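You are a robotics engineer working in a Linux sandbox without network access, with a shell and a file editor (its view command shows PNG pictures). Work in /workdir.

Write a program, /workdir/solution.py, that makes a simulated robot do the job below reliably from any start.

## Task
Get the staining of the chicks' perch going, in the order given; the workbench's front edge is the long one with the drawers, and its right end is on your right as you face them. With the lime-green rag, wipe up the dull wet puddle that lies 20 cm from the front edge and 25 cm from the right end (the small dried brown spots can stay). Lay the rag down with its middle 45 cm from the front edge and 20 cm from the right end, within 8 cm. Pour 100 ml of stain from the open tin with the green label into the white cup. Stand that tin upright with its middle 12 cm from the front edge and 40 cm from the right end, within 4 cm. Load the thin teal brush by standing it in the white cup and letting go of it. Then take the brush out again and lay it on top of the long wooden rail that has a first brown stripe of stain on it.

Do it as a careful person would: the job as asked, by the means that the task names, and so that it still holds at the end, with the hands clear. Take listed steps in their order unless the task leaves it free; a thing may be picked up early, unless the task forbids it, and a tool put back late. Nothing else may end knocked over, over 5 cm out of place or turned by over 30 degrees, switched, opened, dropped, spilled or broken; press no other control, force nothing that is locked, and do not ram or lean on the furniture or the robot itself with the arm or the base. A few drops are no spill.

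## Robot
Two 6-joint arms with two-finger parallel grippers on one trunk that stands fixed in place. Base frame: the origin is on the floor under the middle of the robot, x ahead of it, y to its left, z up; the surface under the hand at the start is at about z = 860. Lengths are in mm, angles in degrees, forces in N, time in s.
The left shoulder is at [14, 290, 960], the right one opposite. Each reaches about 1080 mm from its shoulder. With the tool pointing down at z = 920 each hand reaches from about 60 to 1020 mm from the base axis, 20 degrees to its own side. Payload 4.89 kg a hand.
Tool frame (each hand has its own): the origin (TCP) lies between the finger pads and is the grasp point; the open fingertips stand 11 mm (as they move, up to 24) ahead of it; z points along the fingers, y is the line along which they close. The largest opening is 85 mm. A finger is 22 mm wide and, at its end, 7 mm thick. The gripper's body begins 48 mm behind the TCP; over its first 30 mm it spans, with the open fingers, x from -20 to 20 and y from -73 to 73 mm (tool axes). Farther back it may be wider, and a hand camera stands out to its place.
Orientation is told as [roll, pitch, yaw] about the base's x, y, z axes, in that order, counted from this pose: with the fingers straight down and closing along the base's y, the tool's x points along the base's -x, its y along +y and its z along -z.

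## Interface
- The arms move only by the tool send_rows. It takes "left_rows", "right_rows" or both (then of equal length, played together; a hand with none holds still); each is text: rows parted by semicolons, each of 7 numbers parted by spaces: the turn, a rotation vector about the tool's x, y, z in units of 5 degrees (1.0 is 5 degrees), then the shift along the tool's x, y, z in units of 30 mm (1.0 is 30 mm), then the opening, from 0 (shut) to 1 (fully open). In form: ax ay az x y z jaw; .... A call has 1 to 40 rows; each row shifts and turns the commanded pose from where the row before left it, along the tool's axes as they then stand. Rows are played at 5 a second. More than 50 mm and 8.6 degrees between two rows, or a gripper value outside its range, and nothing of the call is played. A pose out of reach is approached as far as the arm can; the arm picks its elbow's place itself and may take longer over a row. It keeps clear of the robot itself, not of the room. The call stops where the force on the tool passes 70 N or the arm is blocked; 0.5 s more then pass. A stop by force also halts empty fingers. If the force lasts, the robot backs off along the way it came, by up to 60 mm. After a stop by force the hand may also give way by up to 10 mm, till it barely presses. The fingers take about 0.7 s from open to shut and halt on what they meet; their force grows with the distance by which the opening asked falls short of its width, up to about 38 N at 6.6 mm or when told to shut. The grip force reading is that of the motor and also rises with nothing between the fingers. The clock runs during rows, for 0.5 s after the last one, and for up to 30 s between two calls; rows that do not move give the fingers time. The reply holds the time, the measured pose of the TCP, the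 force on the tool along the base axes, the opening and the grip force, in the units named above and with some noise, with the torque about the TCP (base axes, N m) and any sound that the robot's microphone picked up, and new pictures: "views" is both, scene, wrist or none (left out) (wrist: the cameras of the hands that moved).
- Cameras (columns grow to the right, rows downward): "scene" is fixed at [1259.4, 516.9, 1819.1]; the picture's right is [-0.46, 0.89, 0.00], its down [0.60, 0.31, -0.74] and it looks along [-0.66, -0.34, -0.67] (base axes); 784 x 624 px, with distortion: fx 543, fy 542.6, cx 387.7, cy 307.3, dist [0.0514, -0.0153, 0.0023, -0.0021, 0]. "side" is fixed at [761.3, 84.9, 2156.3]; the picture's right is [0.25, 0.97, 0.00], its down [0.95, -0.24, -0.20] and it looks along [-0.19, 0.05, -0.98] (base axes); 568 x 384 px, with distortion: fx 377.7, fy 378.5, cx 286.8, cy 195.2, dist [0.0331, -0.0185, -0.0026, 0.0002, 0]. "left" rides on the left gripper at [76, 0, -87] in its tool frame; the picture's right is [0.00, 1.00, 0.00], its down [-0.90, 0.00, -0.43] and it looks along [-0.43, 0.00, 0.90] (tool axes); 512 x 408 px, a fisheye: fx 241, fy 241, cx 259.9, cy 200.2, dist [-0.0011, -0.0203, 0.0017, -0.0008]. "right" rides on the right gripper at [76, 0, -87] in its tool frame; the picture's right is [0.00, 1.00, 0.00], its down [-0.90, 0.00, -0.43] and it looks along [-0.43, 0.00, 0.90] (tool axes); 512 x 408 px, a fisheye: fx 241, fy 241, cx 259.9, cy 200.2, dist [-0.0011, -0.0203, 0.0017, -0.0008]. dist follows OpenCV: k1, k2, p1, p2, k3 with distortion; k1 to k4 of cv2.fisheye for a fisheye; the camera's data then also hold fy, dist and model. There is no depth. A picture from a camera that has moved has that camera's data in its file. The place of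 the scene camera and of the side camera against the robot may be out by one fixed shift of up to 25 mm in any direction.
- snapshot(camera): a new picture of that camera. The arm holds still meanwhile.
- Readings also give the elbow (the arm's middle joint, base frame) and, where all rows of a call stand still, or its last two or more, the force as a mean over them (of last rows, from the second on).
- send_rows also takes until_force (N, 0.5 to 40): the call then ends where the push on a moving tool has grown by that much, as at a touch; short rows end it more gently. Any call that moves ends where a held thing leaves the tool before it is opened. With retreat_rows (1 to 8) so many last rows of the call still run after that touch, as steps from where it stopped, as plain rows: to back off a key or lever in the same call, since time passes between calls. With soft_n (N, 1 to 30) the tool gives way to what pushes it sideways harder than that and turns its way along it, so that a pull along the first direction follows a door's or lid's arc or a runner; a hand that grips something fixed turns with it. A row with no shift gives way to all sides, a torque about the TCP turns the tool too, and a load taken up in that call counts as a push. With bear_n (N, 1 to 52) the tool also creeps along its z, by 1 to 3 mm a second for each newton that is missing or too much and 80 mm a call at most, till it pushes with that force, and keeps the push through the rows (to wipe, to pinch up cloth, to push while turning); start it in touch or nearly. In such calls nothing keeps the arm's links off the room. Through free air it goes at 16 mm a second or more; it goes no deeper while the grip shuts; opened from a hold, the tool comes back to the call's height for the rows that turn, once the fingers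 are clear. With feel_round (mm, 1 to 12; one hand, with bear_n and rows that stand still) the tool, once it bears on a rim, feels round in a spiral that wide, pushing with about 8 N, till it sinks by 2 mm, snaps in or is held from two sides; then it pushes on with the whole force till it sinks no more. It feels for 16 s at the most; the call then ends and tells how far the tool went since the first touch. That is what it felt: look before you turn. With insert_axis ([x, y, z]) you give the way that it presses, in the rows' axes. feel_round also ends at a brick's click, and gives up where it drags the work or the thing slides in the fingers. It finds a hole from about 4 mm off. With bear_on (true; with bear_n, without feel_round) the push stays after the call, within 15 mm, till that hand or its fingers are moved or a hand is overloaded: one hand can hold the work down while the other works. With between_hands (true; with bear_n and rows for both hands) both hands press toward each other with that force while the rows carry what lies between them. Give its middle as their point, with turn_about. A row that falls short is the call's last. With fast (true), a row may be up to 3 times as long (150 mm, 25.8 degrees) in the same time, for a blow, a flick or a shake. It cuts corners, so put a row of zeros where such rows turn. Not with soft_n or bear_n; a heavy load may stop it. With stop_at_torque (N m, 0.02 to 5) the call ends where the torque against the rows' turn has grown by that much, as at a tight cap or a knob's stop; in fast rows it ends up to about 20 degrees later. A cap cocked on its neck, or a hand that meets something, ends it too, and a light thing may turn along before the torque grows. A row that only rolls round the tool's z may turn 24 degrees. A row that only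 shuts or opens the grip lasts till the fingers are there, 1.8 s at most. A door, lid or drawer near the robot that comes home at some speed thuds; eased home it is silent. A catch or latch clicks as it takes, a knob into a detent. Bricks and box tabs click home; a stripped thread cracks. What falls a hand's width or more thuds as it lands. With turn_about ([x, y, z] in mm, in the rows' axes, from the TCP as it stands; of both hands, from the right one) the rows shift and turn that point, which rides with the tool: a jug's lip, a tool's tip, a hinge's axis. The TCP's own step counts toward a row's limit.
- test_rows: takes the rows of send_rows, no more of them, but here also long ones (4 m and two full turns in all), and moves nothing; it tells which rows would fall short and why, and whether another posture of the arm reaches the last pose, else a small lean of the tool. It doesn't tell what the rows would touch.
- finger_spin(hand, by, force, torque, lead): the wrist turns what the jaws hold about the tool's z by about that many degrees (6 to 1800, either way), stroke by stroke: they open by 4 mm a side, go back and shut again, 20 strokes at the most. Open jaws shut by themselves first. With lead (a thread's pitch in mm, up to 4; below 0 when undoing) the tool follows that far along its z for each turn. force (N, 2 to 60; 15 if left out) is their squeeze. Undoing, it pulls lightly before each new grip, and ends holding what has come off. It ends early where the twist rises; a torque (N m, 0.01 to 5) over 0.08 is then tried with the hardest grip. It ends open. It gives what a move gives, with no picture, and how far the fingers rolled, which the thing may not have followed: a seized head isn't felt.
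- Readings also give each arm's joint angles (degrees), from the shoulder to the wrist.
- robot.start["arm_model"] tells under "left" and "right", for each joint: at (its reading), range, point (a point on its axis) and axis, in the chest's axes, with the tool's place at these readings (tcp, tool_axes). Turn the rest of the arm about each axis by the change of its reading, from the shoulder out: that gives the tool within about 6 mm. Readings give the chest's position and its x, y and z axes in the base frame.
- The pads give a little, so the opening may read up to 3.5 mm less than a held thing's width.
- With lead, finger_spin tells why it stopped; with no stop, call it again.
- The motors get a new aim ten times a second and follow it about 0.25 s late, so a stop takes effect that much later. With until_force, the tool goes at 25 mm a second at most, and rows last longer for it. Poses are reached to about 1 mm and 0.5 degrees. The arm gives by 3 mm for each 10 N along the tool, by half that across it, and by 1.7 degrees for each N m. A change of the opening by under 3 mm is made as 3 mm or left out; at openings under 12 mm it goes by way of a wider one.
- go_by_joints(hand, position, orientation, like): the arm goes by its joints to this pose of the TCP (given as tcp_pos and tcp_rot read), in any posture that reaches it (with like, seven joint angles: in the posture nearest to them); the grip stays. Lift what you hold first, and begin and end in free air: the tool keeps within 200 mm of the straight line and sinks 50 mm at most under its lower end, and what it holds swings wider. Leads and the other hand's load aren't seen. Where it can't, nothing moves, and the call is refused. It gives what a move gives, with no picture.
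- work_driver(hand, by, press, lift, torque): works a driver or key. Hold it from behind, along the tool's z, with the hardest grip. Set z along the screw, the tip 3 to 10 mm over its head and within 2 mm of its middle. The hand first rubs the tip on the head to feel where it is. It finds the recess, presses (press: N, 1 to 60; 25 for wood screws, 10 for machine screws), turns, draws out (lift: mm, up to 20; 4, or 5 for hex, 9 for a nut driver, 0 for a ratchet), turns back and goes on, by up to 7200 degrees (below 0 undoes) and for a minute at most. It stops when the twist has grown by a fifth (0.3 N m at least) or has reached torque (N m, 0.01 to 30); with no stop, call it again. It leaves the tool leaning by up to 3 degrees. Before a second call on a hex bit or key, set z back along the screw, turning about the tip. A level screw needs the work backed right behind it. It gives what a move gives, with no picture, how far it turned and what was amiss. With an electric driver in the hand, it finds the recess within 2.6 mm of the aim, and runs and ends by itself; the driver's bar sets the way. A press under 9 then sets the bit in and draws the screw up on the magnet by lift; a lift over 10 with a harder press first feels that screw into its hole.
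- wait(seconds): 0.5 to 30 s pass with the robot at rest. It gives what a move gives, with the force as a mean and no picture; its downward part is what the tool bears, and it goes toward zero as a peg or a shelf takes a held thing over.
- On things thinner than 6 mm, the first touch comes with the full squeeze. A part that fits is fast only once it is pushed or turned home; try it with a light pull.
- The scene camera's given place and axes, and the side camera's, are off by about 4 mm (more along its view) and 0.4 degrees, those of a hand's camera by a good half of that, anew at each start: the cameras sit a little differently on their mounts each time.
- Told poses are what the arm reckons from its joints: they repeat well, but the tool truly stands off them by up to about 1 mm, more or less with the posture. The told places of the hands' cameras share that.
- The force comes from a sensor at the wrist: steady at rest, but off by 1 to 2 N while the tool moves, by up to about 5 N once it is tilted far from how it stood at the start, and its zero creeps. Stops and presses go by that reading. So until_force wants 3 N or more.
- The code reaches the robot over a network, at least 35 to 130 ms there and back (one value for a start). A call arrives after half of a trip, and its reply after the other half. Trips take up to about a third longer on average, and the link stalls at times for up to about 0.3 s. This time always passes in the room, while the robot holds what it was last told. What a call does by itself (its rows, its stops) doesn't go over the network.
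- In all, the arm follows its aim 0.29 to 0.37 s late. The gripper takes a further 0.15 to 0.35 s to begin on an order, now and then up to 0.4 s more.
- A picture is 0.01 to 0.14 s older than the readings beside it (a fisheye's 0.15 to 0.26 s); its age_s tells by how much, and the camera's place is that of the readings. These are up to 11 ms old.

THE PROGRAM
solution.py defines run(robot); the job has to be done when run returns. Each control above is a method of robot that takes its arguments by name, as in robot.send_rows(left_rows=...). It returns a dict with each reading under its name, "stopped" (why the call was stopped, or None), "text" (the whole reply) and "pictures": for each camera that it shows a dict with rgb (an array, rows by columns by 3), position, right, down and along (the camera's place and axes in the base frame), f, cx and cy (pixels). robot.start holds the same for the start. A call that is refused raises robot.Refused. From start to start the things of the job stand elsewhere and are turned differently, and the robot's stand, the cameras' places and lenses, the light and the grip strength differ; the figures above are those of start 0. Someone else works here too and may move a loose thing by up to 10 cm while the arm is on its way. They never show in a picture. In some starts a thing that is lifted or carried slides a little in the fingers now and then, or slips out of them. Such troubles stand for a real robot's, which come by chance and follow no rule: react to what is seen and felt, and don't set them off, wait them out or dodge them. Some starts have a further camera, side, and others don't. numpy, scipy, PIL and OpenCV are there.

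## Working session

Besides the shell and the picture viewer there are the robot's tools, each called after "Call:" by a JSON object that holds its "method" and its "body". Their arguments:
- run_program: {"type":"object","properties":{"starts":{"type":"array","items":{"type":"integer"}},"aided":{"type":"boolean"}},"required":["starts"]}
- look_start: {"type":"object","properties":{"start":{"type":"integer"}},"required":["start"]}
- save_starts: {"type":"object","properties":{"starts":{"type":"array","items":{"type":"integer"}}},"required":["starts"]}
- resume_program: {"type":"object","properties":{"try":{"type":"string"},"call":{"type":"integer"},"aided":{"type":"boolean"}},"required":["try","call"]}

Start 0 reads:
t: 0.0
left_tcp_pos: [454.2, 136.7, 1212.1]
left_tcp_rot: [0.0, 0.0, 0.0]
left_ft_force: [0.0, 0.0, 0.0]
left_wrist_torque: [0.0, 0.0, 0.0]
left_finger_gap: 85.1
left_grip_force: 0.1
left_joint angles: [19.7, -2.6, 0.0, 82.4, 79.8, 90.0, 19.7]
left_elbow: [39.1, 419.9, 1385.1]
right_tcp_pos: [472.7, -300.5, 1176.6]
right_tcp_rot: [0.0, 0.0, 0.0]
right_ft_force: [0.0, 0.0, 0.0]
right_wrist_torque: [0.0, 0.0, 0.0]
right_finger_gap: 85.1
right_grip_force: 0.1
right_joint angles: [-2.0, -11.1, 0.0, 95.0, 84.0, 90.0, -2.0]
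right_elbow: [-21.1, -410.0, 1377.0]
chest position: [0.1, -0.0, 959.9]
chest axes: [[1.0, 0.0, 0.0], [0.0, 1.0, 0.0], [0.0, 0.0, 1.0]]
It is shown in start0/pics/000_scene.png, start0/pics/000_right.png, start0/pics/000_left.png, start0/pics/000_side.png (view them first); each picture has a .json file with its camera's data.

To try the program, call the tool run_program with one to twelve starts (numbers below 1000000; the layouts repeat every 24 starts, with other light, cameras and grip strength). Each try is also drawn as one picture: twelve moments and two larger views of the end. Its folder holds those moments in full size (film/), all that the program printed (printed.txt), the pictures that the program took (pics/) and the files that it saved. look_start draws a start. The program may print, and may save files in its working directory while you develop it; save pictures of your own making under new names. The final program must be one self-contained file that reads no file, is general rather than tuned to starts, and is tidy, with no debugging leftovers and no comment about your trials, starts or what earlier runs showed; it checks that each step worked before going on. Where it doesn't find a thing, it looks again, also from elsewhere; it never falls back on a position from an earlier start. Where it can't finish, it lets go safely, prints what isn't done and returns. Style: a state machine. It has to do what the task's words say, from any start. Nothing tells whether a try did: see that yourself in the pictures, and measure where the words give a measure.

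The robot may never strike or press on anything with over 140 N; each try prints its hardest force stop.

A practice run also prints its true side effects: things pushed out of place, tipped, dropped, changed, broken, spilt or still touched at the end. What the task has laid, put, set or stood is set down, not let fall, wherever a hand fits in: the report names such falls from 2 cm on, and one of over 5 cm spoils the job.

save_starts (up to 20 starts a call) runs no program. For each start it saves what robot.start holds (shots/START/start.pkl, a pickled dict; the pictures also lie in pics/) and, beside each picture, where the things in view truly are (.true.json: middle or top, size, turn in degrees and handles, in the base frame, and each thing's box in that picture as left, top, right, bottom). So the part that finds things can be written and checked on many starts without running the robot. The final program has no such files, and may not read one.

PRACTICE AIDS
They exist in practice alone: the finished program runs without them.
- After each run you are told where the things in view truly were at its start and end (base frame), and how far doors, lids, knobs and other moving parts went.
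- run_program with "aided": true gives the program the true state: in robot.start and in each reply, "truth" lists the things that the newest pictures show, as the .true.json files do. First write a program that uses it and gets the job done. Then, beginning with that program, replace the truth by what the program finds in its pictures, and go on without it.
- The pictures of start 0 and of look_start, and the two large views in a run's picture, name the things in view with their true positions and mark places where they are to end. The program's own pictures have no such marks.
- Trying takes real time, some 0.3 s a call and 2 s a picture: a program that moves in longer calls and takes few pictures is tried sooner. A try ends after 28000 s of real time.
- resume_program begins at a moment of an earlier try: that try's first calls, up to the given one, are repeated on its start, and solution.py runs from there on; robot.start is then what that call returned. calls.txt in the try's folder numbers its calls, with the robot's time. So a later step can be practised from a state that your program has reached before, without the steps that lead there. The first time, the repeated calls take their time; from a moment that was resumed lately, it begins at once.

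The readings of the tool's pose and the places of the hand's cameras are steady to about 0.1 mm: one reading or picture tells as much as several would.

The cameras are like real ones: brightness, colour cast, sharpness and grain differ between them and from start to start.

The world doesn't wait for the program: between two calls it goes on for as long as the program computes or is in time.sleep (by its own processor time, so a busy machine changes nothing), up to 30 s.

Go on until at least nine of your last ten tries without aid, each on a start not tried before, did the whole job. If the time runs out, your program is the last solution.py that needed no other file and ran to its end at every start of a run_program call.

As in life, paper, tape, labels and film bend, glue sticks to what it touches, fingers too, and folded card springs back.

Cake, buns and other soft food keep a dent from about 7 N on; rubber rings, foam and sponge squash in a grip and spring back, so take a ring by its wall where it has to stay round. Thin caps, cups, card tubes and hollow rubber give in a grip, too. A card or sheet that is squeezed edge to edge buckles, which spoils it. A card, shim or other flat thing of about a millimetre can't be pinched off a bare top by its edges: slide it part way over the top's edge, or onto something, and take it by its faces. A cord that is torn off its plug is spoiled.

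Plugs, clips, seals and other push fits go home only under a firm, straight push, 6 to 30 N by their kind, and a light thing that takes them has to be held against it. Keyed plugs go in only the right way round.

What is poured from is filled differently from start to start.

```bash
cd /workdir; ls -laR . | head -50; cat start0/pics/*.json; nproc; free -g; python3 -c "import cv2, scipy, numpy, sys; print(cv2.__version__, scipy.__version__, numpy.__version__, sys.version)"; pip list 2>/dev/null
```

```text
.:
total 16
drwxr-xr-x  4 agent agent 4096 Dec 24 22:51 .
drwxr-xr-x 22 root  root  4096 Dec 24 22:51 ..
drwxr-xr-x  2 agent agent 4096 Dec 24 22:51 pics
drwxr-xr-x  3 agent agent 4096 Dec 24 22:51 start0

./pics:
total 8
drwxr-xr-x 2 agent agent 4096 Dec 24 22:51 .
drwxr-xr-x 4 agent agent 4096 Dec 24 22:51 ..

./start0:
total 12
drwxr-xr-x 3 agent agent 4096 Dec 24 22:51 .
drwxr-xr-x 4 agent agent 4096 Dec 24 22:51 ..
drwxr-xr-x 2 agent agent 4096 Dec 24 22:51 pics

./start0/pics:
total 1780
drwxr-xr-x 2 agent agent   4096 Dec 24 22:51 .
drwxr-xr-x 3 agent agent   4096 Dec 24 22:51 ..
-rw-r--r-- 1 agent agent    273 Jan  1  1970 000_left.json
-rw-r--r-- 1 agent agent 341822 Jan  1  1970 000_left.png
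-rw-r--r-- 1 agent agent    274 Jan  1  1970 000_right.json
-rw-r--r-- 1 agent agent 326925 Jan  1  1970 000_right.png
-rw-r--r-- 1 agent agent    274 Jan  1  1970 000_scene.json
-rw-r--r-- 1 agent agent 784353 Jan  1  1970 000_scene.png
-rw-r--r-- 1 agent agent    272 Jan  1  1970 000_side.json
-rw-r--r-- 1 agent agent 335885 Jan  1  1970 000_side.png
{"position": [378.0, 137.4, 1299.3], "right": [-0.0004, 1.0, -0.0013], "down": [0.9021, 0.0009, 0.4314], "along": [0.4314, -0.0009, -0.9021], "f": 241.0, "cx": 259.9, "cy": 200.2, "fy": 241.0, "dist": [-0.0011, -0.0203, 0.0017, -0.0008], "model": "fisheye", "age_s": 0.205}{"position": [396.9, -301.5, 1264.5], "right": [-0.0003, 1.0, -0.0008], "down": [0.9019, 0.0006, 0.4319], "along": [0.4319, -0.0006, -0.9019], "f": 241.0, "cx": 259.9, "cy": 200.2, "fy": 241.0, "dist": [-0.0011, -0.0203, 0.0017, -0.0008], "model": "fisheye", "age_s": 0.254}{"position": [1259.4, 516.9, 1819.1], "right": [-0.4574, 0.8893, 0.0], "down": [0.5958, 0.3064, -0.7424], "along": [-0.6602, -0.3395, -0.67], "f": 543.0, "cx": 387.7, "cy": 307.3, "fy": 542.6, "dist": [0.0514, -0.0153, 0.0023, -0.0021, 0], "model": "radial", "age_s": 0.023}{"position": [761.3, 84.9, 2156.3], "right": [0.2469, 0.969, 0.0], "down": [0.9496, -0.2419, -0.1994], "along": [-0.1932, 0.0492, -0.9799], "f": 377.7, "cx": 286.8, "cy": 195.2, "fy": 378.5, "dist": [0.0331, -0.0185, -0.0026, 0.0002, 0], "model": "radial", "age_s": 0.028}2
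               total        used        free      shared  buff/cache   available
Mem:               3           0           3           0           0           3
Swap:              0           0           0
4.12.0 1.16.1 2.3.5 3.13.15 (main, Aug  5 2026, 12:25:43) [GCC 15.3.0]
```

View /workdir/start0/pics/000_scene.png

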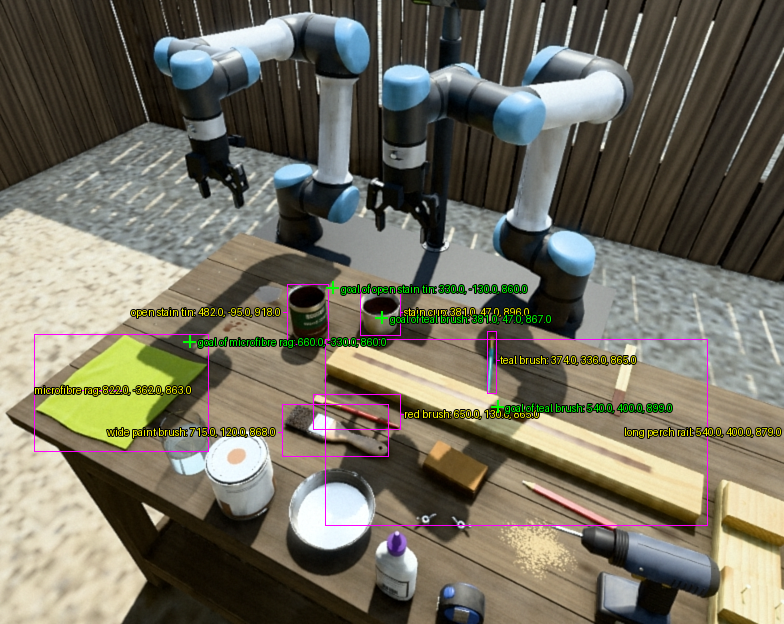

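View /workdir/start0/pics/000_side.png

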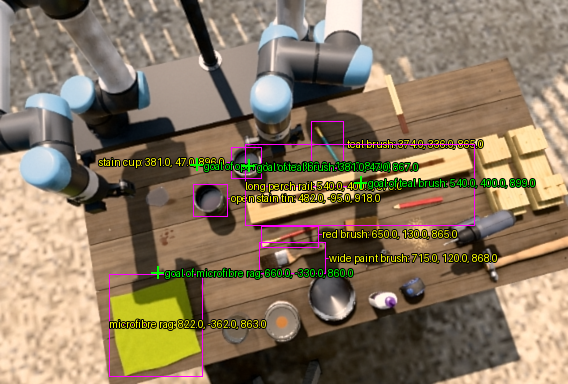

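View /workdir/start0/pics/000_left.png

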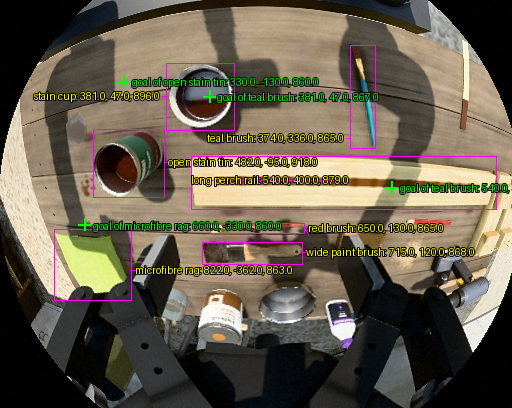

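View /workdir/start0/pics/000_right.png

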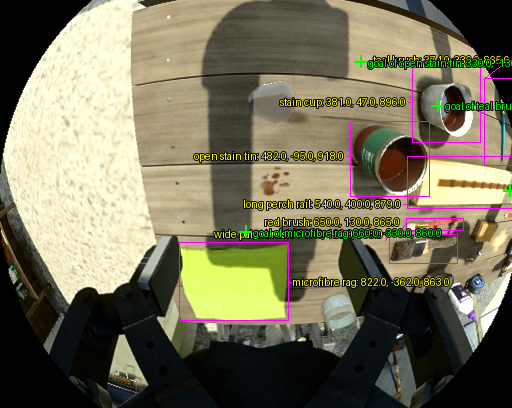

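Call:
{"method": "save_starts", "body": {"starts": [0,1,2,3,4,5,6,7,8,9,10,11,12,13,14,15,16,17,18,19]}}

```text
shots/0: start.pkl, pics/000_scene.true.json, pics/000_right.true.json, pics/000_left.true.json, pics/000_side.true.json
shots/1: start.pkl, pics/000_scene.true.json, pics/000_right.true.json, pics/000_left.true.json, pics/000_side.true.json
shots/2: start.pkl, pics/000_scene.true.json, pics/000_right.true.json, pics/000_left.true.json, pics/000_side.true.json
shots/3: start.pkl, pics/000_scene.true.json, pics/000_right.true.json, pics/000_left.true.json, pics/000_side.true.json
shots/4: start.pkl, pics/000_scene.true.json, pics/000_right.true.json, pics/000_left.true.json, pics/000_side.true.json
shots/5: start.pkl, pics/000_scene.true.json, pics/000_right.true.json, pics/000_left.true.json, pics/000_side.true.json
shots/6: start.pkl, pics/000_scene.true.json, pics/000_right.true.json, pics/000_left.true.json, pics/000_side.true.json
shots/7: start.pkl, pics/000_scene.true.json, pics/000_right.true.json, pics/000_left.true.json, pics/000_side.true.json
shots/8: start.pkl, pics/000_scene.true.json, pics/000_right.true.json, pics/000_left.true.json, pics/000_side.true.json
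shots/9: start.pkl, pics/000_scene.true.json, pics/000_right.true.json, pics/000_left.true.json, pics/000_side.true.json
shots/10: start.pkl, pics/000_scene.true.json, pics/000_right.true.json, pics/000_left.true.json, pics/000_side.true.json
shots/11: start.pkl, pics/000_scene.true.json, pics/000_right.true.json, pics/000_left.true.json, pics/000_side.true.json
shots/12: start.pkl, pics/000_scene.true.json, pics/000_right.true.json, pics/000_left.true.json, pics/000_side.true.json
shots/13: start.pkl, pics/000_scene.true.json, pics/000_right.true.json, pics/000_left.true.json, pics/000_side.true.json
shots/14: start.pkl, pics/000_scene.true.json, pics/000_right.true.json, pics/000_left.true.json, pics/000_side.true.json
shots/15: start.pkl, pics/000_scene.true.json, pics/000_right.true.json, pics/000_left.true.json, pics/000_side.true.json
shots/16: start.pkl, pics/000_scene.true.json, pics/000_right.true.json, pics/000_left.true.json, pics/000_side.true.json
shots/17: start.pkl, pics/000_scene.true.json, pics/000_right.true.json, pics/000_left.true.json, pics/000_side.true.json
shots/18: start.pkl, pics/000_scene.true.json, pics/000_right.true.json, pics/000_left.true.json, pics/000_side.true.json
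shots/19: start.pkl, pics/000_scene.true.json, pics/000_right.true.json, pics/000_left.true.json, pics/000_side.true.json
```

```bash
cd /workdir; ls shots/0 shots/0/pics; cat shots/0/pics/000_scene.true.json; echo; python3 -c "
import pickle,pprint
d=pickle.load(open('shots/0/start.pkl','rb'))
for k,v in d.items():
    if k=='pictures':
        for c,p in v.items(): print(c,{a:(b if a!='rgb' else b.shape) for a,b in p.items()})
    else: print(k,repr(v))
"
```

```text
shots/0:
pics
start.pkl

shots/0/pics:
000_left.json
000_left.png
000_left.true.json
000_right.json
000_right.png
000_right.true.json
000_scene.json
000_scene.png
000_scene.true.json
000_side.json
000_side.png
000_side.true.json
{"time_s": 0.0, "things": [{"name": "microfibre rag", "centre": [822.0, -362.0, 863.0], "corners": [[947.0, -476.0, 863.0], [935.0, -232.0, 863.0], [688.0, -243.0, 863.0], [701.0, -486.0, 863.0]], "top_z": 865.0, "own_corners": [[688.0, -243.0, 863.0], [701.0, -486.0, 863.0], [947.0, -476.0, 863.0], [935.0, -232.0, 863.0]], "lies_open": 1.0, "box": [34, 334, 208, 451]}, {"name": "workbench", "top": [595.0, 270.0, 860.0], "size": [1560.0, 730.0], "yaw": -90.0}, {"name": "open stain tin", "centre": [482.0, -95.0, 918.0], "size": [90.0, 88.0, 116.0], "yaw": 155.0, "tilt": 0, "foot_top_z": [860.0, 976.0], "box": [287, 284, 328, 344]}, {"name": "stain cup", "centre": [381.0, 47.0, 896.0], "size": [98.0, 96.0, 72.0], "yaw": -104.0, "tilt": 0, "foot_top_z": [860.0, 932.0], "box": [360, 290, 400, 335]}, {"name": "teal brush", "centre": [374.0, 336.0, 865.0], "size": [199.0, 14.0, 10.0], "yaw": -164.0, "tilt": 0, "foot_top_z": [860.0, 870.0], "box": [487, 331, 496, 393]}, {"name": "long perch rail", "centre": [540.0, 400.0, 879.0], "size": [770.0, 89.0, 38.0], "yaw": -90.0, "tilt": 0, "foot_top_z":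 [860.0, 898.0], "box": [325, 339, 707, 525]}, {"name": "red brush", "centre": [650.0, 130.0, 865.0], "size": [199.0, 14.0, 10.0], "yaw": -86.0, "tilt": 0, "foot_top_z": [860.0, 870.0], "box": [313, 394, 400, 429]}, {"name": "wide paint brush", "centre": [715.0, 120.0, 868.0], "size": [220.0, 51.0, 17.0], "yaw": -87.0, "tilt": 0, "foot_top_z": [860.0, 877.0], "handles": [[712.0, 184.0, 868.0]], "box": [282, 404, 388, 456]}]}
stopped None
text 't: 0.0\nleft_tcp_pos: [454.2, 136.7, 1212.1]\nleft_tcp_rot: [0.0, 0.0, 0.0]\nleft_ft_force: [0.0, 0.0, 0.0]\nleft_wrist_torque: [0.0, 0.0, 0.0]\nleft_finger_gap: 85.1\nleft_grip_force: 0.1\nleft_joint angles: [19.7, -2.6, 0.0, 82.4, 79.8, 90.0, 19.7]\nleft_elbow: [39.1, 419.9, 1385.1]\nright_tcp_pos: [472.7, -300.5, 1176.6]\nright_tcp_rot: [0.0, 0.0, 0.0]\nright_ft_force: [0.0, 0.0, 0.0]\nright_wrist_torque: [0.0, 0.0, 0.0]\nright_finger_gap: 85.1\nright_grip_force: 0.1\nright_joint angles: [-2.0, -11.1, 0.0, 95.0, 84.0, 90.0, -2.0]\nright_elbow: [-21.1, -410.0, 1377.0]\nchest position: [0.1, -0.0, 959.9]\nchest axes: [[1.0, 0.0, 0.0], [0.0, 1.0, 0.0], [0.0, 0.0, 1.0]]'
t 0.0
left_tcp_pos [454.2, 136.7, 1212.1]
left_tcp_rot [0.0, 0.0, 0.0]
left_ft_force [0.0, 0.0, 0.0]
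left_wrist_torque [0.0, 0.0, 0.0]
left_finger_gap 85.1
left_grip_force 0.1
left_joint angles [19.7, -2.6, 0.0, 82.4, 79.8, 90.0, 19.7]
left_elbow [39.1, 419.9, 1385.1]
right_tcp_pos [472.7, -300.5, 1176.6]
right_tcp_rot [0.0, 0.0, 0.0]
right_ft_force [0.0, 0.0, 0.0]
right_wrist_torque [0.0, 0.0, 0.0]
right_finger_gap 85.1
right_grip_force 0.1
right_joint angles [-2.0, -11.1, 0.0, 95.0, 84.0, 90.0, -2.0]
right_elbow [-21.1, -410.0, 1377.0]
chest position [0.1, -0.0, 959.9]
chest axes [[1.0, 0.0, 0.0], [0.0, 1.0, 0.0], [0.0, 0.0, 1.0]]
scene {'position': array([1259.4,  516.9, 1819.1]), 'right': array([-0.4574,  0.8893,  0.    ]), 'down': array([ 0.5958,  0.3064, -0.7424]), 'along': array([-0.6602, -0.3395, -0.67  ]), 'f': 543.0, 'cx': 387.7, 'cy': 307.3, 'fy': 542.6, 'dist': array([ 0.0514, -0.0153,  0.0023, -0.0021,  0.    ]), 'model': 'radial', 'age_s': 0.023, 'rgb': (624, 784, 3)}
right {'position': array([ 396.9, -301.5, 1264.5]), 'right': array([-3.e-04,  1.e+00, -8.e-04]), 'down': array([9.019e-01, 6.000e-04, 4.319e-01]), 'along': array([ 4.319e-01, -6.000e-04, -9.019e-01]), 'f': 241.0, 'cx': 259.9, 'cy': 200.2, 'fy': 241.0, 'dist': array([-0.0011, -0.0203,  0.0017, -0.0008]), 'model': 'fisheye', 'age_s': 0.254, 'rgb': (408, 512, 3)}
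left {'position': array([ 378. ,  137.4, 1299.3]), 'right': array([-4.0e-04,  1.0e+00, -1.3e-03]), 'down': array([9.021e-01, 9.000e-04, 4.314e-01]), 'along': array([ 4.314e-01, -9.000e-04, -9.021e-01]), 'f': 241.0, 'cx': 259.9, 'cy': 200.2, 'fy': 241.0, 'dist': array([-0.0011, -0.0203,  0.0017, -0.0008]), 'model': 'fisheye', 'age_s': 0.205, 'rgb': (408, 512, 3)}
side {'position': array([ 761.3,   84.9, 2156.3]), 'right': array([0.2469, 0.969 , 0.    ]), 'down': array([ 0.9496, -0.2419, -0.1994]), 'along': array([-0.1932,  0.0492, -0.9799]), 'f': 377.7, 'cx': 286.8, 'cy': 195.2, 'fy': 378.5, 'dist': array([ 0.0331, -0.0185, -0.0026,  0.0002,  0.    ]), 'model': 'radial', 'age_s': 0.028, 'rgb': (384, 568, 3)}
arm_model {'left': {'at': [19.68, -2.61, 0.0, 82.38, 79.77, 89.98, 19.67], 'range': [[-170.0, 170.0], [-95.0, 112.0], [0.0, 0.0], [2.0, 164.0], [-66.0, 273.0], [-170.0, 170.0], [-175.0, 175.0]], 'point': [[60.0, 420.0, 0.0], [13.5, 290.1, 0.0], [13.5, 290.1, 0.0], [39.5, 419.9, 424.6], [402.7, 290.0, 494.1], [359.9, 170.4, 494.1], [454.1, 136.7, 394.1]], 'axis': [[0.0, 0.0, -1.0], [0.3367, 0.9416, 0.0], [0.0, 0.0, 0.0], [0.3367, 0.9416, 0.0], [-0.3367, -0.9416, 0.0], [0.9416, -0.3367, 0.0], [0.0001, 0.0003, 1.0]], 'slides': [False, False, False, False, False, False, False], 'tcp': [454.1, 136.7, 252.1], 'tool_axes': [[-1.0, 0.0002, 0.0001], [0.0002, 1.0, -0.0003], [-0.0001, -0.0003, -1.0]]}, 'right': {'at': [-2.05, -11.07, 0.0, 95.0, 83.96, 89.98, -2.0], 'range': [[-170.0, 170.0], [-95.0, 112.0], [0.0, 0.0], [2.0, 164.0], [-66.0, 273.0], [-170.0, 170.0], [-175.0, 175.0]], 'point': [[60.0, -420.0, 0.0], [64.9, -282.1, 0.0], [64.9, -282.1, 0.0], [-21.3, -410.1, 417.1], [368.2, -424.0, 458.5], [372.8, -297.1, 458.5], [472.8, -300.6, 358.6]], 'axis': [[0.0, 0.0, 1.0], [0.0357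, 0.9994, 0.0], [0.0, 0.0, 0.0], [0.0357, 0.9994, 0.0], [-0.0357, -0.9994, 0.0], [-0.9994, 0.0357, -0.0005], [0.0006, 0.0004, -1.0]], 'slides': [False, False, False, False, False, False, False], 'tcp': [472.8, -300.6, 216.6], 'tool_axes': [[-1.0, 0.0007, -0.0006], [0.0007, 1.0, 0.0004], [0.0006, 0.0004, -1.0]]}}
```

Call:
{"method": "save_starts", "body": {"starts": [20,21,22,23,24,25,26,27,28,29,30,31,32,33,34,35,36,37,38,39]}}

```text
shots/20: start.pkl, pics/000_scene.true.json, pics/000_right.true.json, pics/000_left.true.json, pics/000_side.true.json
shots/21: start.pkl, pics/000_scene.true.json, pics/000_right.true.json, pics/000_left.true.json, pics/000_side.true.json
shots/22: start.pkl, pics/000_scene.true.json, pics/000_right.true.json, pics/000_left.true.json, pics/000_side.true.json
shots/23: start.pkl, pics/000_scene.true.json, pics/000_right.true.json, pics/000_left.true.json, pics/000_side.true.json
shots/24: start.pkl, pics/000_scene.true.json, pics/000_right.true.json, pics/000_left.true.json, pics/000_side.true.json
shots/25: start.pkl, pics/000_scene.true.json, pics/000_right.true.json, pics/000_left.true.json, pics/000_side.true.json
shots/26: start.pkl, pics/000_scene.true.json, pics/000_right.true.json, pics/000_left.true.json, pics/000_side.true.json
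shots/27: start.pkl, pics/000_scene.true.json, pics/000_right.true.json, pics/000_left.true.json, pics/000_side.true.json
shots/28: start.pkl, pics/000_scene.true.json, pics/000_right.true.json, pics/000_left.true.json, pics/000_side.true.json
shots/29: start.pkl, pics/000_scene.true.json, pics/000_right.true.json, pics/000_left.true.json, pics/000_side.true.json
shots/30: start.pkl, pics/000_scene.true.json, pics/000_right.true.json, pics/000_left.true.json, pics/000_side.true.json
shots/31: start.pkl, pics/000_scene.true.json, pics/000_right.true.json, pics/000_left.true.json, pics/000_side.true.json
shots/32: start.pkl, pics/000_scene.true.json, pics/000_right.true.json, pics/000_left.true.json, pics/000_side.true.json
shots/33: start.pkl, pics/000_scene.true.json, pics/000_right.true.json, pics/000_left.true.json, pics/000_side.true.json
shots/34: start.pkl, pics/000_scene.true.json, pics/000_right.true.json, pics/000_left.true.json, pics/000_side.true.json
shots/35: start.pkl, pics/000_scene.true.json, pics/000_right.true.json, pics/000_left.true.json, pics/000_side.true.json
shots/36: start.pkl, pics/000_scene.true.json, pics/000_right.true.json, pics/000_left.true.json, pics/000_side.true.json
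shots/37: start.pkl, pics/000_scene.true.json, pics/000_right.true.json, pics/000_left.true.json, pics/000_side.true.json
shots/38: start.pkl, pics/000_scene.true.json, pics/000_right.true.json, pics/000_left.true.json, pics/000_side.true.json
shots/39: start.pkl, pics/000_scene.true.json, pics/000_right.true.json, pics/000_left.true.json, pics/000_side.true.json
```

```bash
cd /workdir; mkdir -p dev; cat > dev/table.py <<'E'
import json,pickle,glob,numpy as np
for s in range(40):
    try: d=pickle.load(open(f'shots/{s}/start.pkl','rb'))
    except: continue
    th={}
    for f in glob.glob(f'shots/{s}/pics/*.true.json'):
        for t in json.load(open(f))['things']: th[t['name']]=t
    print('==',s,list(d['pictures']),d['left_tcp_pos'],d['left_tcp_rot'],d['right_tcp_pos'],d['right_tcp_rot'],d['chest position'],d['pictures']['scene']['position'])
    for n,t in th.items():
        print('   ',n,t.get('centre',t.get('top')),t.get('size'),t.get('yaw'), t.get('corners',''))
E
python3 dev/table.py | head -230
```

```text
== 0 ['scene', 'right', 'left', 'side'] [454.2, 136.7, 1212.1] [0.0, 0.0, 0.0] [472.7, -300.5, 1176.6] [0.0, 0.0, 0.0] [0.1, -0.0, 959.9] [1259.4  516.9 1819.1]
    microfibre rag [822.0, -362.0, 863.0] None None [[947.0, -476.0, 863.0], [935.0, -232.0, 863.0], [688.0, -243.0, 863.0], [701.0, -486.0, 863.0]]
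    workbench [595.0, 270.0, 860.0] [1560.0, 730.0] -90.0 
    open stain tin [482.0, -95.0, 918.0] [90.0, 88.0, 116.0] 155.0 
    stain cup [381.0, 47.0, 896.0] [98.0, 96.0, 72.0] -104.0 
    teal brush [374.0, 336.0, 865.0] [199.0, 14.0, 10.0] -164.0 
    long perch rail [540.0, 400.0, 879.0] [770.0, 89.0, 38.0] -90.0 
    red brush [650.0, 130.0, 865.0] [199.0, 14.0, 10.0] -86.0 
    wide paint brush [715.0, 120.0, 868.0] [220.0, 51.0, 17.0] -87.0 
== 1 ['scene', 'right', 'left', 'side'] [375.0, 100.3, 1245.1] [0.0, 0.0, -0.1] [495.8, -262.3, 1235.3] [0.0, -0.1, 0.0] [0.1, 0.0, 960.0] [1327.2 -180.4 1781.3]
    microfibre rag [872.0, -412.0, 863.0] None None [[997.0, -526.0, 863.0], [985.0, -283.0, 863.0], [738.0, -293.0, 863.0], [751.0, -537.0, 863.0]]
    workbench [645.0, 220.0, 860.0] [1560.0, 730.0] -90.0 
    open stain tin [580.0, -140.0, 918.0] [90.0, 88.0, 116.0] -90.0 
    stain cup [415.0, 6.0, 896.0] [98.0, 96.0, 72.0] 167.0 
    teal brush [392.0, 235.0, 865.0] [199.0, 14.0, 10.0] -36.0 
    long perch rail [590.0, 350.0, 879.0] [770.0, 89.0, 38.0] -90.0 
== 2 ['scene', 'right', 'left', 'side'] [542.1, 142.9, 1168.6] [0.0, 0.0, 0.0] [476.4, -295.5, 1167.8] [0.2, 0.2, 0.0] [0.0, 0.1, 959.8] [1457.9  168.9 2254.4]
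    microfibre rag [922.0, -362.0, 863.0] None None [[1047.0, -476.0, 863.0], [1035.0, -232.0, 863.0], [788.0, -243.0, 863.0], [801.0, -486.0, 863.0]]
    workbench [695.0, 270.0, 860.0] [1560.0, 730.0] -90.0 
    open stain tin [630.0, -90.0, 918.0] [90.0, 88.0, 116.0] -90.0 
    stain cup [502.0, 9.0, 896.0] [98.0, 96.0, 72.0] 129.0 
    teal brush [469.0, 317.0, 865.0] [199.0, 14.0, 10.0] -106.0 
    long perch rail [640.0, 400.0, 879.0] [770.0, 89.0, 38.0] -90.0 
    red brush [750.0, 130.0, 865.0] [199.0, 14.0, 10.0] -86.0 
    wide paint brush [815.0, 120.0, 868.0] [220.0, 51.0, 17.0] -87.0 
    sanding block [785.0, 370.0, 875.0] [110.0, 62.0, 30.0] -96.0 
== 3 ['scene', 'right', 'left', 'side'] [496.1, 261.0, 1190.3] [0.0, 0.0, 0.0] [367.2, -125.0, 1266.5] [0.0, 0.0, 0.0] [0.1, 0.1, 960.0] [1281.1  624.  2245.1]
    microfibre rag [822.0, -262.0, 863.0] None None [[947.0, -376.0, 863.0], [935.0, -133.0, 863.0], [688.0, -143.0, 863.0], [701.0, -387.0, 863.0]]
    workbench [595.0, 370.0, 860.0] [1560.0, 730.0] -90.0 
    open stain tin [530.0, 10.0, 918.0] [90.0, 88.0, 116.0] -90.0 
    stain cup [393.0, 123.0, 896.0] [98.0, 96.0, 72.0] 57.0 
    teal brush [252.0, 268.0, 865.0] [199.0, 14.0, 10.0] -116.0 
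    long perch rail [540.0, 500.0, 879.0] [770.0, 89.0, 38.0] -90.0 
    red brush [650.0, 230.0, 865.0] [199.0, 14.0, 10.0] -86.0 
    wide paint brush [715.0, 220.0, 868.0] [220.0, 51.0, 17.0] -87.0 
    sanding block [685.0, 470.0, 875.0] [110.0, 62.0, 30.0] -96.0 
== 4 ['scene', 'right', 'left', 'side'] [519.6, 211.1, 1206.4] [0.0, 0.1, 0.0] [459.1, -321.2, 1244.0] [0.0, 0.0, 0.0] [-0.2, -0.1, 960.0] [1136.7 -155.9 1905.8]
    microfibre rag [822.0, -362.0, 863.0] None None [[947.0, -476.0, 863.0], [935.0, -232.0, 863.0], [688.0, -243.0, 863.0], [701.0, -486.0, 863.0]]
    workbench [595.0, 270.0, 860.0] [1560.0, 730.0] -90.0 
    open stain tin [450.0, -93.0, 918.0] [90.0, 88.0, 116.0] 167.0 
    stain cup [390.0, 50.0, 896.0] [98.0, 96.0, 72.0] -90.0 
    teal brush [350.0, 198.0, 865.0] [199.0, 14.0, 10.0] 44.0 
    long perch rail [540.0, 400.0, 879.0] [770.0, 89.0, 38.0] -90.0 
    red brush [650.0, 130.0, 865.0] [199.0, 14.0, 10.0] -86.0 
    wide paint brush [715.0, 120.0, 868.0] [220.0, 51.0, 17.0] -87.0 
    sanding block [685.0, 370.0, 875.0] [110.0, 62.0, 30.0] -96.0 
== 5 ['scene', 'right', 'left', 'side'] [510.0, 232.8, 1198.3] [0.0, 0.0, 0.0] [520.2, -209.0, 1181.3] [0.0, 0.0, 0.0] [0.1, 0.0, 960.1] [ 820.  -551.1 1801.3]
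    microfibre rag [872.0, -312.0, 863.0] None None [[997.0, -426.0, 863.0], [985.0, -183.0, 863.0], [738.0, -193.0, 863.0], [751.0, -437.0, 863.0]]
    workbench [645.0, 320.0, 860.0] [1560.0, 730.0] -90.0 
    open stain tin [563.0, -31.0, 918.0] [90.0, 88.0, 116.0] 120.0 
    stain cup [452.0, 133.0, 896.0] [98.0, 96.0, 72.0] -91.0 
    teal brush [383.0, 318.0, 865.0] [199.0, 14.0, 10.0] -42.0 
    long perch rail [590.0, 450.0, 879.0] [770.0, 89.0, 38.0] -90.0 
    red brush [700.0, 180.0, 865.0] [199.0, 14.0, 10.0] -86.0 
    wide paint brush [765.0, 170.0, 868.0] [220.0, 51.0, 17.0] -87.0 
    sanding block [735.0, 420.0, 875.0] [110.0, 62.0, 30.0] -96.0 
== 6 ['scene', 'right', 'left', 'side'] [525.8, 193.3, 1189.0] [0.0, 0.1, -0.1] [526.7, -273.5, 1173.8] [0.0, -0.1, -0.1] [-0.1, -0.0, 960.0] [1311.2  653.5 1680.1]
    microfibre rag [822.0, -312.0, 863.0] None None [[947.0, -426.0, 863.0], [935.0, -183.0, 863.0], [688.0, -193.0, 863.0], [701.0, -437.0, 863.0]]
    workbench [595.0, 320.0, 860.0] [1560.0, 730.0] -90.0 
    open stain tin [530.0, -40.0, 918.0] [90.0, 88.0, 116.0] -90.0 
    stain cup [382.0, 63.0, 896.0] [98.0, 96.0, 72.0] -149.0 
    teal brush [286.0, 320.0, 865.0] [199.0, 14.0, 10.0] -145.0 
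    long perch rail [540.0, 450.0, 879.0] [770.0, 89.0, 38.0] -90.0 
    red brush [650.0, 180.0, 865.0] [199.0, 14.0, 10.0] -86.0 
    wide paint brush [715.0, 170.0, 868.0] [220.0, 51.0, 17.0] -87.0 
    sanding block [685.0, 420.0, 875.0] [110.0, 62.0, 30.0] -96.0 
    lid [900.0, 90.0, 979.0] [105.0, 105.0, 4.0] -90.0 
== 7 ['scene', 'right', 'left', 'side'] [473.9, 22.2, 1142.9] [0.0, 0.0, 0.0] [443.3, -342.7, 1242.0] [0.0, 0.0, 0.0] [0.1, -0.0, 960.0] [1120.3  413.4 2012.2]
    microfibre rag [922.0, -462.0, 863.0] None None [[1047.0, -576.0, 863.0], [1035.0, -332.0, 863.0], [788.0, -343.0, 863.0], [801.0, -586.0, 863.0]]
    workbench [695.0, 170.0, 860.0] [1560.0, 730.0] -90.0 
    open stain tin [630.0, -190.0, 918.0] [90.0, 88.0, 116.0] -90.0 
    stain cup [425.0, -51.0, 896.0] [98.0, 96.0, 72.0] 87.0 
    teal brush [382.0, 56.0, 865.0] [199.0, 14.0, 10.0] -159.0 
    long perch rail [640.0, 300.0, 879.0] [770.0, 89.0, 38.0] -90.0 
    red brush [750.0, 30.0, 865.0] [199.0, 14.0, 10.0] -86.0 
    wide paint brush [815.0, 20.0, 868.0] [220.0, 51.0, 17.0] -87.0 
    middle bench drawer [516.0, 170.0, 730.0] None None 
== 8 ['scene', 'right', 'left', 'side'] [502.1, 249.0, 1238.1] [-0.1, 0.1, 0.0] [517.1, -216.3, 1197.5] [0.0, 0.0, 0.0] [0.2, -0.1, 960.0] [1042.2 1179.7 1594.4]
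    microfibre rag [972.0, -262.0, 863.0] None None [[1097.0, -376.0, 863.0], [1085.0, -133.0, 863.0], [838.0, -143.0, 863.0], [851.0, -387.0, 863.0]]
    workbench [745.0, 370.0, 860.0] [1560.0, 730.0] -90.0 
    open stain tin [615.0, 16.0, 918.0] [90.0, 88.0, 116.0] 25.0 
    stain cup [553.0, 189.0, 896.0] [98.0, 96.0, 72.0] 48.0 
    teal brush [533.0, 402.0, 865.0] [199.0, 14.0, 10.0] -152.0 
    long perch rail [690.0, 500.0, 879.0] [770.0, 89.0, 38.0] -90.0 
== 9 ['scene', 'right', 'left', 'side'] [460.9, 111.0, 1173.9] [0.0, 0.0, -0.1] [538.4, -323.0, 1192.5] [0.1, 0.0, 0.0] [-0.1, 0.1, 959.9] [1188.   149.7 1942.8]
    microfibre rag [822.0, -412.0, 863.0] None None [[947.0, -526.0, 863.0], [935.0, -283.0, 863.0], [688.0, -293.0, 863.0], [701.0, -537.0, 863.0]]
    workbench [595.0, 220.0, 860.0] [1560.0, 730.0] -90.0 
    open stain tin [529.0, -154.0, 918.0] [90.0, 88.0, 116.0] 174.0 
    stain cup [377.0, -3.0, 896.0] [98.0, 96.0, 72.0] -99.0 
    teal brush [351.0, 283.0, 865.0] [199.0, 14.0, 10.0] 59.0 
    long perch rail [540.0, 350.0, 879.0] [770.0, 89.0, 38.0] -90.0 
    red brush [650.0, 80.0, 865.0] [199.0, 14.0, 10.0] -86.0 
    wide paint brush [715.0, 70.0, 868.0] [220.0, 51.0, 17.0] -87.0 
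    sanding block [685.0, 320.0, 875.0] [110.0, 62.0, 30.0] -96.0 
== 10 ['scene', 'right', 'left', 'side'] [558.0, 220.5, 1169.6] [0.0, 0.0, 0.1] [427.0, -205.0, 1261.0] [-0.1, 0.0, 0.1] [0.1, -0.1, 960.0] [ 705.  -419.6 1988.2]
    microfibre rag [972.0, -312.0, 863.0] None None [[1097.0, -426.0, 863.0], [1085.0, -183.0, 863.0], [838.0, -193.0, 863.0], [851.0, -437.0, 863.0]]
    workbench [745.0, 320.0, 860.0] [1560.0, 730.0] -90.0 
    open stain tin [657.0, -5.0, 918.0] [90.0, 88.0, 116.0] -166.0 
    stain cup [515.0, 94.0, 896.0] [98.0, 96.0, 72.0] 52.0 
    teal brush [451.0, 273.0, 865.0] [199.0, 14.0, 10.0] -178.0 
    long perch rail [690.0, 450.0, 879.0] [770.0, 89.0, 38.0] -90.0 
    red brush [800.0, 180.0, 865.0] [199.0, 14.0, 10.0] -86.0 
    wide paint brush [865.0, 170.0, 868.0] [220.0, 51.0, 17.0] -87.0 
== 11 ['scene', 'right', 'left', 'side'] [434.7, 189.5, 1236.7] [0.0, 0.0, 0.0] [517.3, -216.4, 1176.4] [0.0, 0.0, 0.0] [-0.1, -0.2, 960.0] [1185.9   76.7 1971.9]
    microfibre rag [872.0, -362.0, 863.0] None None [[997.0, -476.0, 863.0], [985.0, -233.0, 863.0], [738.0, -243.0, 863.0], [751.0, -487.0, 863.0]]
    workbench [645.0, 270.0, 860.0] [1560.0, 730.0] -90.0 
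    open stain tin [500.0, -108.0, 918.0] [90.0, 88.0, 116.0] -61.0 
    stain cup [419.0, 79.0, 896.0] [98.0, 96.0, 72.0] 0.0 
    teal brush [389.0, 342.0, 865.0] [199.0, 14.0, 10.0] -120.0 
    long perch rail [590.0, 400.0, 879.0] [770.0, 89.0, 38.0] -90.0 
== 12 ['scene', 'right', 'left', 'side'] [454.6, 134.0, 1229.8] [0.1, 0.2, 0.1] [522.8, -202.1, 1183.5] [0.0, 0.0, 0.0] [-0.1, 0.1, 960.0] [1254.7  684.6 1720.6]
    microfibre rag [822.0, -362.0, 863.0] None None [[947.0, -476.0, 863.0], [935.0, -233.0, 863.0], [688.0, -243.0, 863.0], [701.0, -487.0, 863.0]]
    workbench [595.0, 270.0, 860.0] [1560.0, 730.0] -90.0 
    open stain tin [525.0, -80.0, 918.0] [90.0, 88.0, 116.0] -101.0 
    stain cup [384.0, 94.0, 896.0] [98.0, 96.0, 72.0] 108.0 
    teal brush [350.0, 357.0, 865.0] [199.0, 14.0, 10.0] 167.0 
    long perch rail [540.0, 400.0, 879.0] [770.0, 89.0, 38.0] -90.0 
    red brush [650.0, 130.0, 865.0] [199.0, 14.0, 10.0] -86.0 
    wide paint brush [715.0, 120.0, 868.0] [220.0, 51.0, 17.0] -87.0 
== 13 ['scene', 'right', 'left', 'side'] [431.7, 196.3, 1236.6] [0.0, 0.0, 0.0] [458.1, -121.0, 1210.3] [0.0, -0.1, 0.0] [0.1, 0.1, 959.9] [ 745.1 1182.9 1686.9]
    microfibre rag [822.0, -262.0, 863.0] None None [[947.0, -376.0, 863.0], [935.0, -133.0, 863.0], [688.0, -143.0, 863.0], [701.0, -387.0, 863.0]]
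    workbench [595.0, 370.0, 860.0] [1560.0, 730.0] -90.0 
    open stain tin [493.0, -6.0, 918.0] [90.0, 88.0, 116.0] 130.0 
    stain cup [427.0, 123.0, 896.0] [98.0, 96.0, 72.0] 84.0 
    teal brush [334.0, 397.0, 865.0] [199.0, 14.0, 10.0] -148.0 
    long perch rail [540.0, 500.0, 879.0] [770.0, 89.0, 38.0] -90.0 
    red brush [650.0, 230.0, 865.0] [199.0, 14.0, 10.0] -86.0 
== 14 ['scene', 'right', 'left', 'side'] [532.0, 176.3, 1188.6] [0.0, 0.0, -0.1] [414.8, -231.0, 1264.6] [0.0, 0.0, 0.0] [-0.1, 0.0, 960.1] [ 704.3 -559.2 1954.3]
    microfibre rag [972.0, -412.0, 863.0] None None [[1097.0, -526.0, 863.0], [1085.0, -283.0, 863.0], [838.0, -293.0, 863.0], [851.0, -537.0, 863.0]]
    workbench [745.0, 220.0, 860.0] [1560.0, 730.0] -90.0 
    open stain tin [648.0, -115.0, 918.0] [90.0, 88.0, 116.0] -161.0 
    stain cup [516.0, -41.0, 896.0] [98.0, 96.0, 72.0] 84.0 
    teal brush [464.0, 248.0, 865.0] [199.0, 14.0, 10.0] 154.0 
    long perch rail [669.0, 342.0, 879.0] [770.0, 89.0, 38.0] 94.0 
    red brush [800.0, 80.0, 865.0] [199.0, 14.0, 10.0] -86.0 
== 15 ['scene', 'right', 'left', 'side'] [385.4, 45.1, 1250.9] [0.0, -0.1, 0.0] [508.8, -388.8, 1179.9] [-0.1, -0.1, 0.0] [0.0, -0.0, 959.9] [1140.7  711.4 1789.2]
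    microfibre rag [822.0, -412.0, 863.0] None None [[947.0, -526.0, 863.0], [935.0, -283.0, 863.0], [688.0, -293.0, 863.0], [701.0, -537.0, 863.0]]
    workbench [595.0, 220.0, 860.0] [1560.0, 730.0] -90.0 
    open stain tin [457.0, -125.0, 918.0] [90.0, 88.0, 116.0] 115.0 
    stain cup [368.0, 25.0, 896.0] [98.0, 96.0, 72.0] -34.0 
    teal brush [334.0, 234.0, 865.0] [199.0, 14.0, 10.0] -107.0 
    long perch rail [527.0, 345.0, 879.0] [770.0, 89.0, 38.0] -92.0 
== 16 ['scene', 'right', 'left', 'side'] [505.2, 242.3, 1206.9] [0.0, 0.0, 0.0] [362.8, -138.0, 1266.9] [0.2, 0.0, 0.0] [-0.1, 0.0, 959.9] [1316.4   83.3 1837.8]
    microfibre rag [872.0, -312.0, 863.0] None None [[997.0, -426.0, 863.0], [985.0, -182.0, 863.0], [738.0, -193.0, 863.0], [751.0, -436.0, 863.0]]
    workbench [645.0, 320.0, 860.0] [1560.0, 730.0] -90.0 
    open stain tin [580.0, -40.0, 918.0] [90.0, 88.0, 116.0] -90.0 
    stain cup [448.0, 66.0, 896.0] [98.0, 96.0, 72.0] 7.0 
    teal brush [379.0, 369.0, 865.0] [199.0, 14.0, 10.0] -136.0 
    long perch rail [590.0, 450.0, 879.0] [770.0, 89.0, 38.0] -90.0 
    red brush [700.0, 180.0, 865.0] [199.0, 14.0, 10.0] -86.0 
    wide paint brush [765.0, 170.0, 868.0] [220.0, 51.0, 17.0] -87.0 
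    sanding block [735.0, 420.0, 875.0] [110.0, 62.0, 30.0] -96.0 
== 17 ['scene', 'right', 'left', 'side'] [468.6, 308.2, 1220.5] [0.0, 0.1, 0.0] [378.9, -84.1, 1232.0] [0.0, 0.0, 0.0] [-0.0, -0.0, 959.8] [ 908.7 1084.1 1709.4]
    microfibre rag [822.0, -262.0, 863.0] None None [[947.0, -376.0, 863.0], [935.0, -133.0, 863.0], [688.0, -143.0, 863.0], [701.0, -387.0, 863.0]]
    workbench [595.0, 370.0, 860.0] [1560.0, 730.0] -90.0 
    open stain tin [455.0, -7.0, 918.0] [90.0, 88.0, 116.0] -159.0 
    stain cup [394.0, 188.0, 896.0] [98.0, 96.0, 72.0] -10.0 
    teal brush [371.0, 381.0, 865.0] [199.0, 14.0, 10.0] 177.0 
    long perch rail [540.0, 500.0, 879.0] [770.0, 89.0, 38.0] -90.0 
    red brush [650.0, 230.0, 865.0] [199.0, 14.0, 10.0] -86.0 
    sanding block [685.0, 470.0, 875.0] [110.0, 62.0, 30.0] -96.0 
    wide paint brush [715.0, 220.0, 868.0] [220.0, 51.0, 17.0] -87.0 
== 18 ['scene', 'right', 'left', 'side'] [556.1, 288.2, 1190.8] [0.0, 0.0, 0.0] [450.0, -149.6, 1217.0] [0.0, -0.1, 0.0] [-0.2, -0.1, 960.1] [1053.7 1027.1 1629.8]
    microfibre rag [822.0, -312.0, 863.0] None None [[947.0, -426.0, 863.0], [935.0, -182.0, 863.0], [688.0, -193.0, 863.0], [701.0, -436.0, 863.0]]
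    workbench [595.0, 320.0, 860.0] [1560.0, 730.0] -90.0 
    open stain tin [461.0, -59.0, 918.0] [90.0, 88.0, 116.0] -54.0 
    stain cup [372.0, 116.0, 896.0] [98.0, 96.0, 72.0] 117.0 
    teal brush [342.0, 347.0, 865.0] [199.0, 14.0, 10.0] -135.0 
    long perch rail [540.0, 450.0, 879.0] [770.0, 89.0, 38.0] -90.0 
    red brush [650.0, 180.0, 865.0] [199.0, 14.0, 10.0] -86.0 
    sanding block [685.0, 420.0, 875.0] [110.0, 62.0, 30.0] -96.0 
    wide paint brush [715.0, 170.0, 868.0] [220.0, 51.0, 17.0] -87.0 
    wing nut [780.0, 470.0, 870.0] [38.0, 12.0, 19.0] -90.0 
    steel parts dish [870.0, 260.0, 881.0] [150.0, 146.0, 42.0] -90.0 
    lid [900.0, 90.0, 979.0] [105.0, 105.0, 4.0] -90.0 
== 19 ['scene', 'right', 'left', 'side'] [503.1, 246.8, 1238.8] [0.0, 0.0, 0.0] [459.1, -120.3, 1172.8] [0.0, 0.0, 0.0] [0.1, 0.2, 960.0] [1236.1 -492.1 2039. ]
    microfibre rag [822.0, -262.0, 863.0] None None [[947.0, -376.0, 863.0], [935.0, -132.0, 863.0], [688.0, -143.0, 863.0], [701.0, -386.0, 863.0]]
    workbench [595.0, 370.0, 860.0] [1560.0, 730.0] -90.0 
    open stain tin [491.0, 30.0, 918.0] [90.0, 88.0, 116.0] -165.0 
    stain cup [395.0, 178.0, 896.0] [98.0, 96.0, 72.0] 75.0 
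    teal brush [289.0, 427.0, 865.0] [199.0, 14.0, 10.0] -1.0 
    long perch rail [540.0, 500.0, 879.0] [770.0, 89.0, 38.0] -90.0 
    red brush [650.0, 230.0, 865.0] [199.0, 14.0, 10.0] -86.0 
    wide paint brush [715.0, 220.0, 868.0] [220.0, 51.0, 17.0] -87.0 
    right bench drawer [416.0, -90.0, 730.0] None None 
== 20 ['scene', 'right', 'left', 'side'] [530.7, 180.3, 1168.0] [0.0, 0.1, 0.0] [443.2, -167.8, 1239.0] [0.0, 0.0, 0.0] [-0.0, 0.0, 960.1] [1151.3   39.5 1933.8]
    microfibre rag [822.0, -312.0, 863.0] None None [[947.0, -426.0, 863.0], [935.0, -183.0, 863.0], [688.0, -193.0, 863.0], [701.0, -437.0, 863.0]]
    workbench [595.0, 320.0, 860.0] [1560.0, 730.0] -90.0 
    open stain tin [473.0, -38.0, 918.0] [90.0, 88.0, 116.0] 7.0 
    stain cup [390.0, 100.0, 896.0] [98.0, 96.0, 72.0] -90.0 
    teal brush [353.0, 407.0, 865.0] [199.0, 14.0, 10.0] -104.0 
    long perch rail [540.0, 450.0, 879.0] [770.0, 89.0, 38.0] -90.0 
    red brush [650.0, 180.0, 865.0] [199.0, 14.0, 10.0] -86.0 
    wide paint brush [715.0, 170.0, 868.0] [220.0, 51.0, 17.0] -87.0 
    sanding block [685.0, 420.0, 875.0] [110.0, 62.0, 30.0] -96.0 
    lid [900.0, 90.0, 979.0] [105.0, 105.0, 4.0] -90.0 
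== 21 ['scene', 'right', 'left', 'side'] [386.7, 33.9, 1211.8] [0.1, 0.1, 0.0] [455.7, -327.1, 1268.6] [-0.1, -0.1, 0.0] [-0.1, -0.0, 960.0] [1049.5  521.9 2013.7]
    microfibre rag [922.0, -462.0, 863.0] None None [[1047.0, -576.0, 863.0], [1035.0, -332.0, 863.0], [788.0, -343.0, 863.0], [801.0, -586.0, 863.0]]
    workbench [695.0, 170.0, 860.0] [1560.0, 730.0] -90.0 
    open stain tin [579.0, -201.0, 918.0] [90.0, 88.0, 116.0] -161.0 
    stain cup [526.0, -36.0, 896.0] [98.0, 96.0, 72.0] 5.0 
    teal brush [376.0, 139.0, 865.0] [199.0, 14.0, 10.0] -153.0 
    long perch rail [640.0, 300.0, 879.0] [770.0, 89.0, 38.0] -90.0 
== 22 ['scene', 'right', 'left', 'side'] [518.6, 212.9, 1190.5] [0.0, -0.1, 0.0] [424.4, -211.9, 1260.3] [0.0, 0.0, 0.0] [-0.0, 0.0, 960.0] [1179.   322.9 1944.7]
    microfibre rag [822.0, -362.0, 863.0] None None [[947.0, -476.0, 863.0], [935.0, -233.0, 863.0], [688.0, -243.0, 863.0], [701.0, -487.0, 863.0]]
    workbench [595.0, 270.0, 860.0] [1560.0, 730.0] -90.0 
    open stain tin [505.0, -68.0, 918.0] [90.0, 88.0, 116.0] -5.0 
    stain cup [409.0, 74.0, 896.0] [98.0, 96.0, 72.0] -178.0 
    teal brush [331.0, 267.0, 865.0] [199.0, 14.0, 10.0] -47.0 
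    long perch rail [573.0, 405.0, 879.0] [770.0, 89.0, 38.0] 91.0 
    red brush [650.0, 130.0, 865.0] [199.0, 14.0, 10.0] -86.0 
    sanding block [685.0, 370.0, 875.0] [110.0, 62.0, 30.0] -96.0 
    wide paint brush [715.0, 120.0, 868.0] [220.0, 51.0, 17.0] -87.0 
== 23 ['scene', 'right', 'left', 'side'] [471.5, 55.5, 1164.3] [0.0, 0.0, -0.1] [469.1, -307.1, 1165.9] [0.0, -0.1, 0.0] [-0.0, -0.0, 960.1] [1128.2  521.  1944.7]
    microfibre rag [872.0, -412.0, 863.0] None None [[997.0, -526.0, 863.0], [985.0, -282.0, 863.0], [738.0, -293.0, 863.0], [751.0, -536.0, 863.0]]
    workbench [645.0, 220.0, 860.0] [1560.0, 730.0] -90.0 
    open stain tin [552.0, -124.0, 918.0] [90.0, 88.0, 116.0] 111.0 
    stain cup [393.0, -11.0, 896.0] [98.0, 96.0, 72.0] -75.0 
    teal brush [299.0, 100.0, 865.0] [199.0, 14.0, 10.0] -91.0 
    long perch rail [527.0, 340.0, 879.0] [770.0, 89.0, 38.0] -92.0 
    red brush [700.0, 80.0, 865.0] [199.0, 14.0, 10.0] -86.0 
    wide paint brush [765.0, 70.0, 868.0] [220.0, 51.0, 17.0] -87.0 
== 24 ['scene', 'right', 'left', 'side'] [359.4, 147.1, 1270.9] [0.0, 0.0, 0.0] [471.8, -302.8, 1239.9] [0.0, 0.0, 0.1] [-0.0, 0.0, 959.9] [ 892.7 1054.2 1694.2]
    microfibre rag [822.0, -362.0, 863.0] None None [[947.0, -476.0, 863.0], [935.0, -232.0, 863.0], [688.0, -243.0, 863.0], [701.0, -486.0, 863.0]]
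    workbench [595.0, 270.0, 860.0] [1560.0, 730.0] -90.0 
    open stain tin [482.0, -95.0, 918.0] [90.0, 88.0, 116.0] 155.0 
    stain cup [381.0, 47.0, 896.0] [98.0, 96.0, 72.0] -104.0 
    teal brush [374.0, 336.0, 865.0] [199.0, 14.0, 10.0] -164.0 
    long perch rail [540.0, 400.0, 879.0] [770.0, 89.0, 38.0] -90.0 
== 25 ['scene', 'right', 'left', 'side'] [368.5, 119.0, 1256.0] [0.0, 0.0, 0.0] [477.9, -291.0, 1252.4] [0.0, 0.0, 0.1] [0.1, -0.1, 959.9] [1125.9  702.2 1856.5]
```

```bash
cd /workdir; cat > dev/montage.py <<'E'
import sys,cv2,numpy as np
def montage(files,out,cols=3,scale=1.0,labels=None):
    ims=[cv2.imread(f) for f in files]
    h=max(i.shape[0] for i in ims); w=max(i.shape[1] for i in ims)
    rows=(len(ims)+cols-1)//cols
    M=np.zeros((rows*h,cols*w,3),np.uint8)
    for k,i in enumerate(ims):
        i=i.copy()
        cv2.putText(i,labels[k] if labels else files[k][-28:],(4,14),0,0.45,(0,255,255),1)
        M[(k//cols)*h:(k//cols)*h+i.shape[0],(k%cols)*w:(k%cols)*w+i.shape[1]]=i
    if scale!=1: M=cv2.resize(M,None,fx=scale,fy=scale,interpolation=cv2.INTER_AREA if scale<1 else cv2.INTER_CUBIC)
    cv2.imwrite(out,M)
if __name__=='__main__':
    montage(sys.argv[4:],sys.argv[1],int(sys.argv[2]),float(sys.argv[3]))
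E
mkdir -p v; python3 dev/montage.py v/m1.png 2 1 shots/{1,2,3,5}/pics/000_scene.png;  python3 dev/montage.py v/m2.png 3 1 shots/{0,1,2,3,5,8,10,13,14}/pics/000_right.png; python3 dev/montage.py v/m3.png 3 1 shots/{0,1,2,3,5,8,10,13,14}/pics/000_left.png
```

```text
(no output)
```

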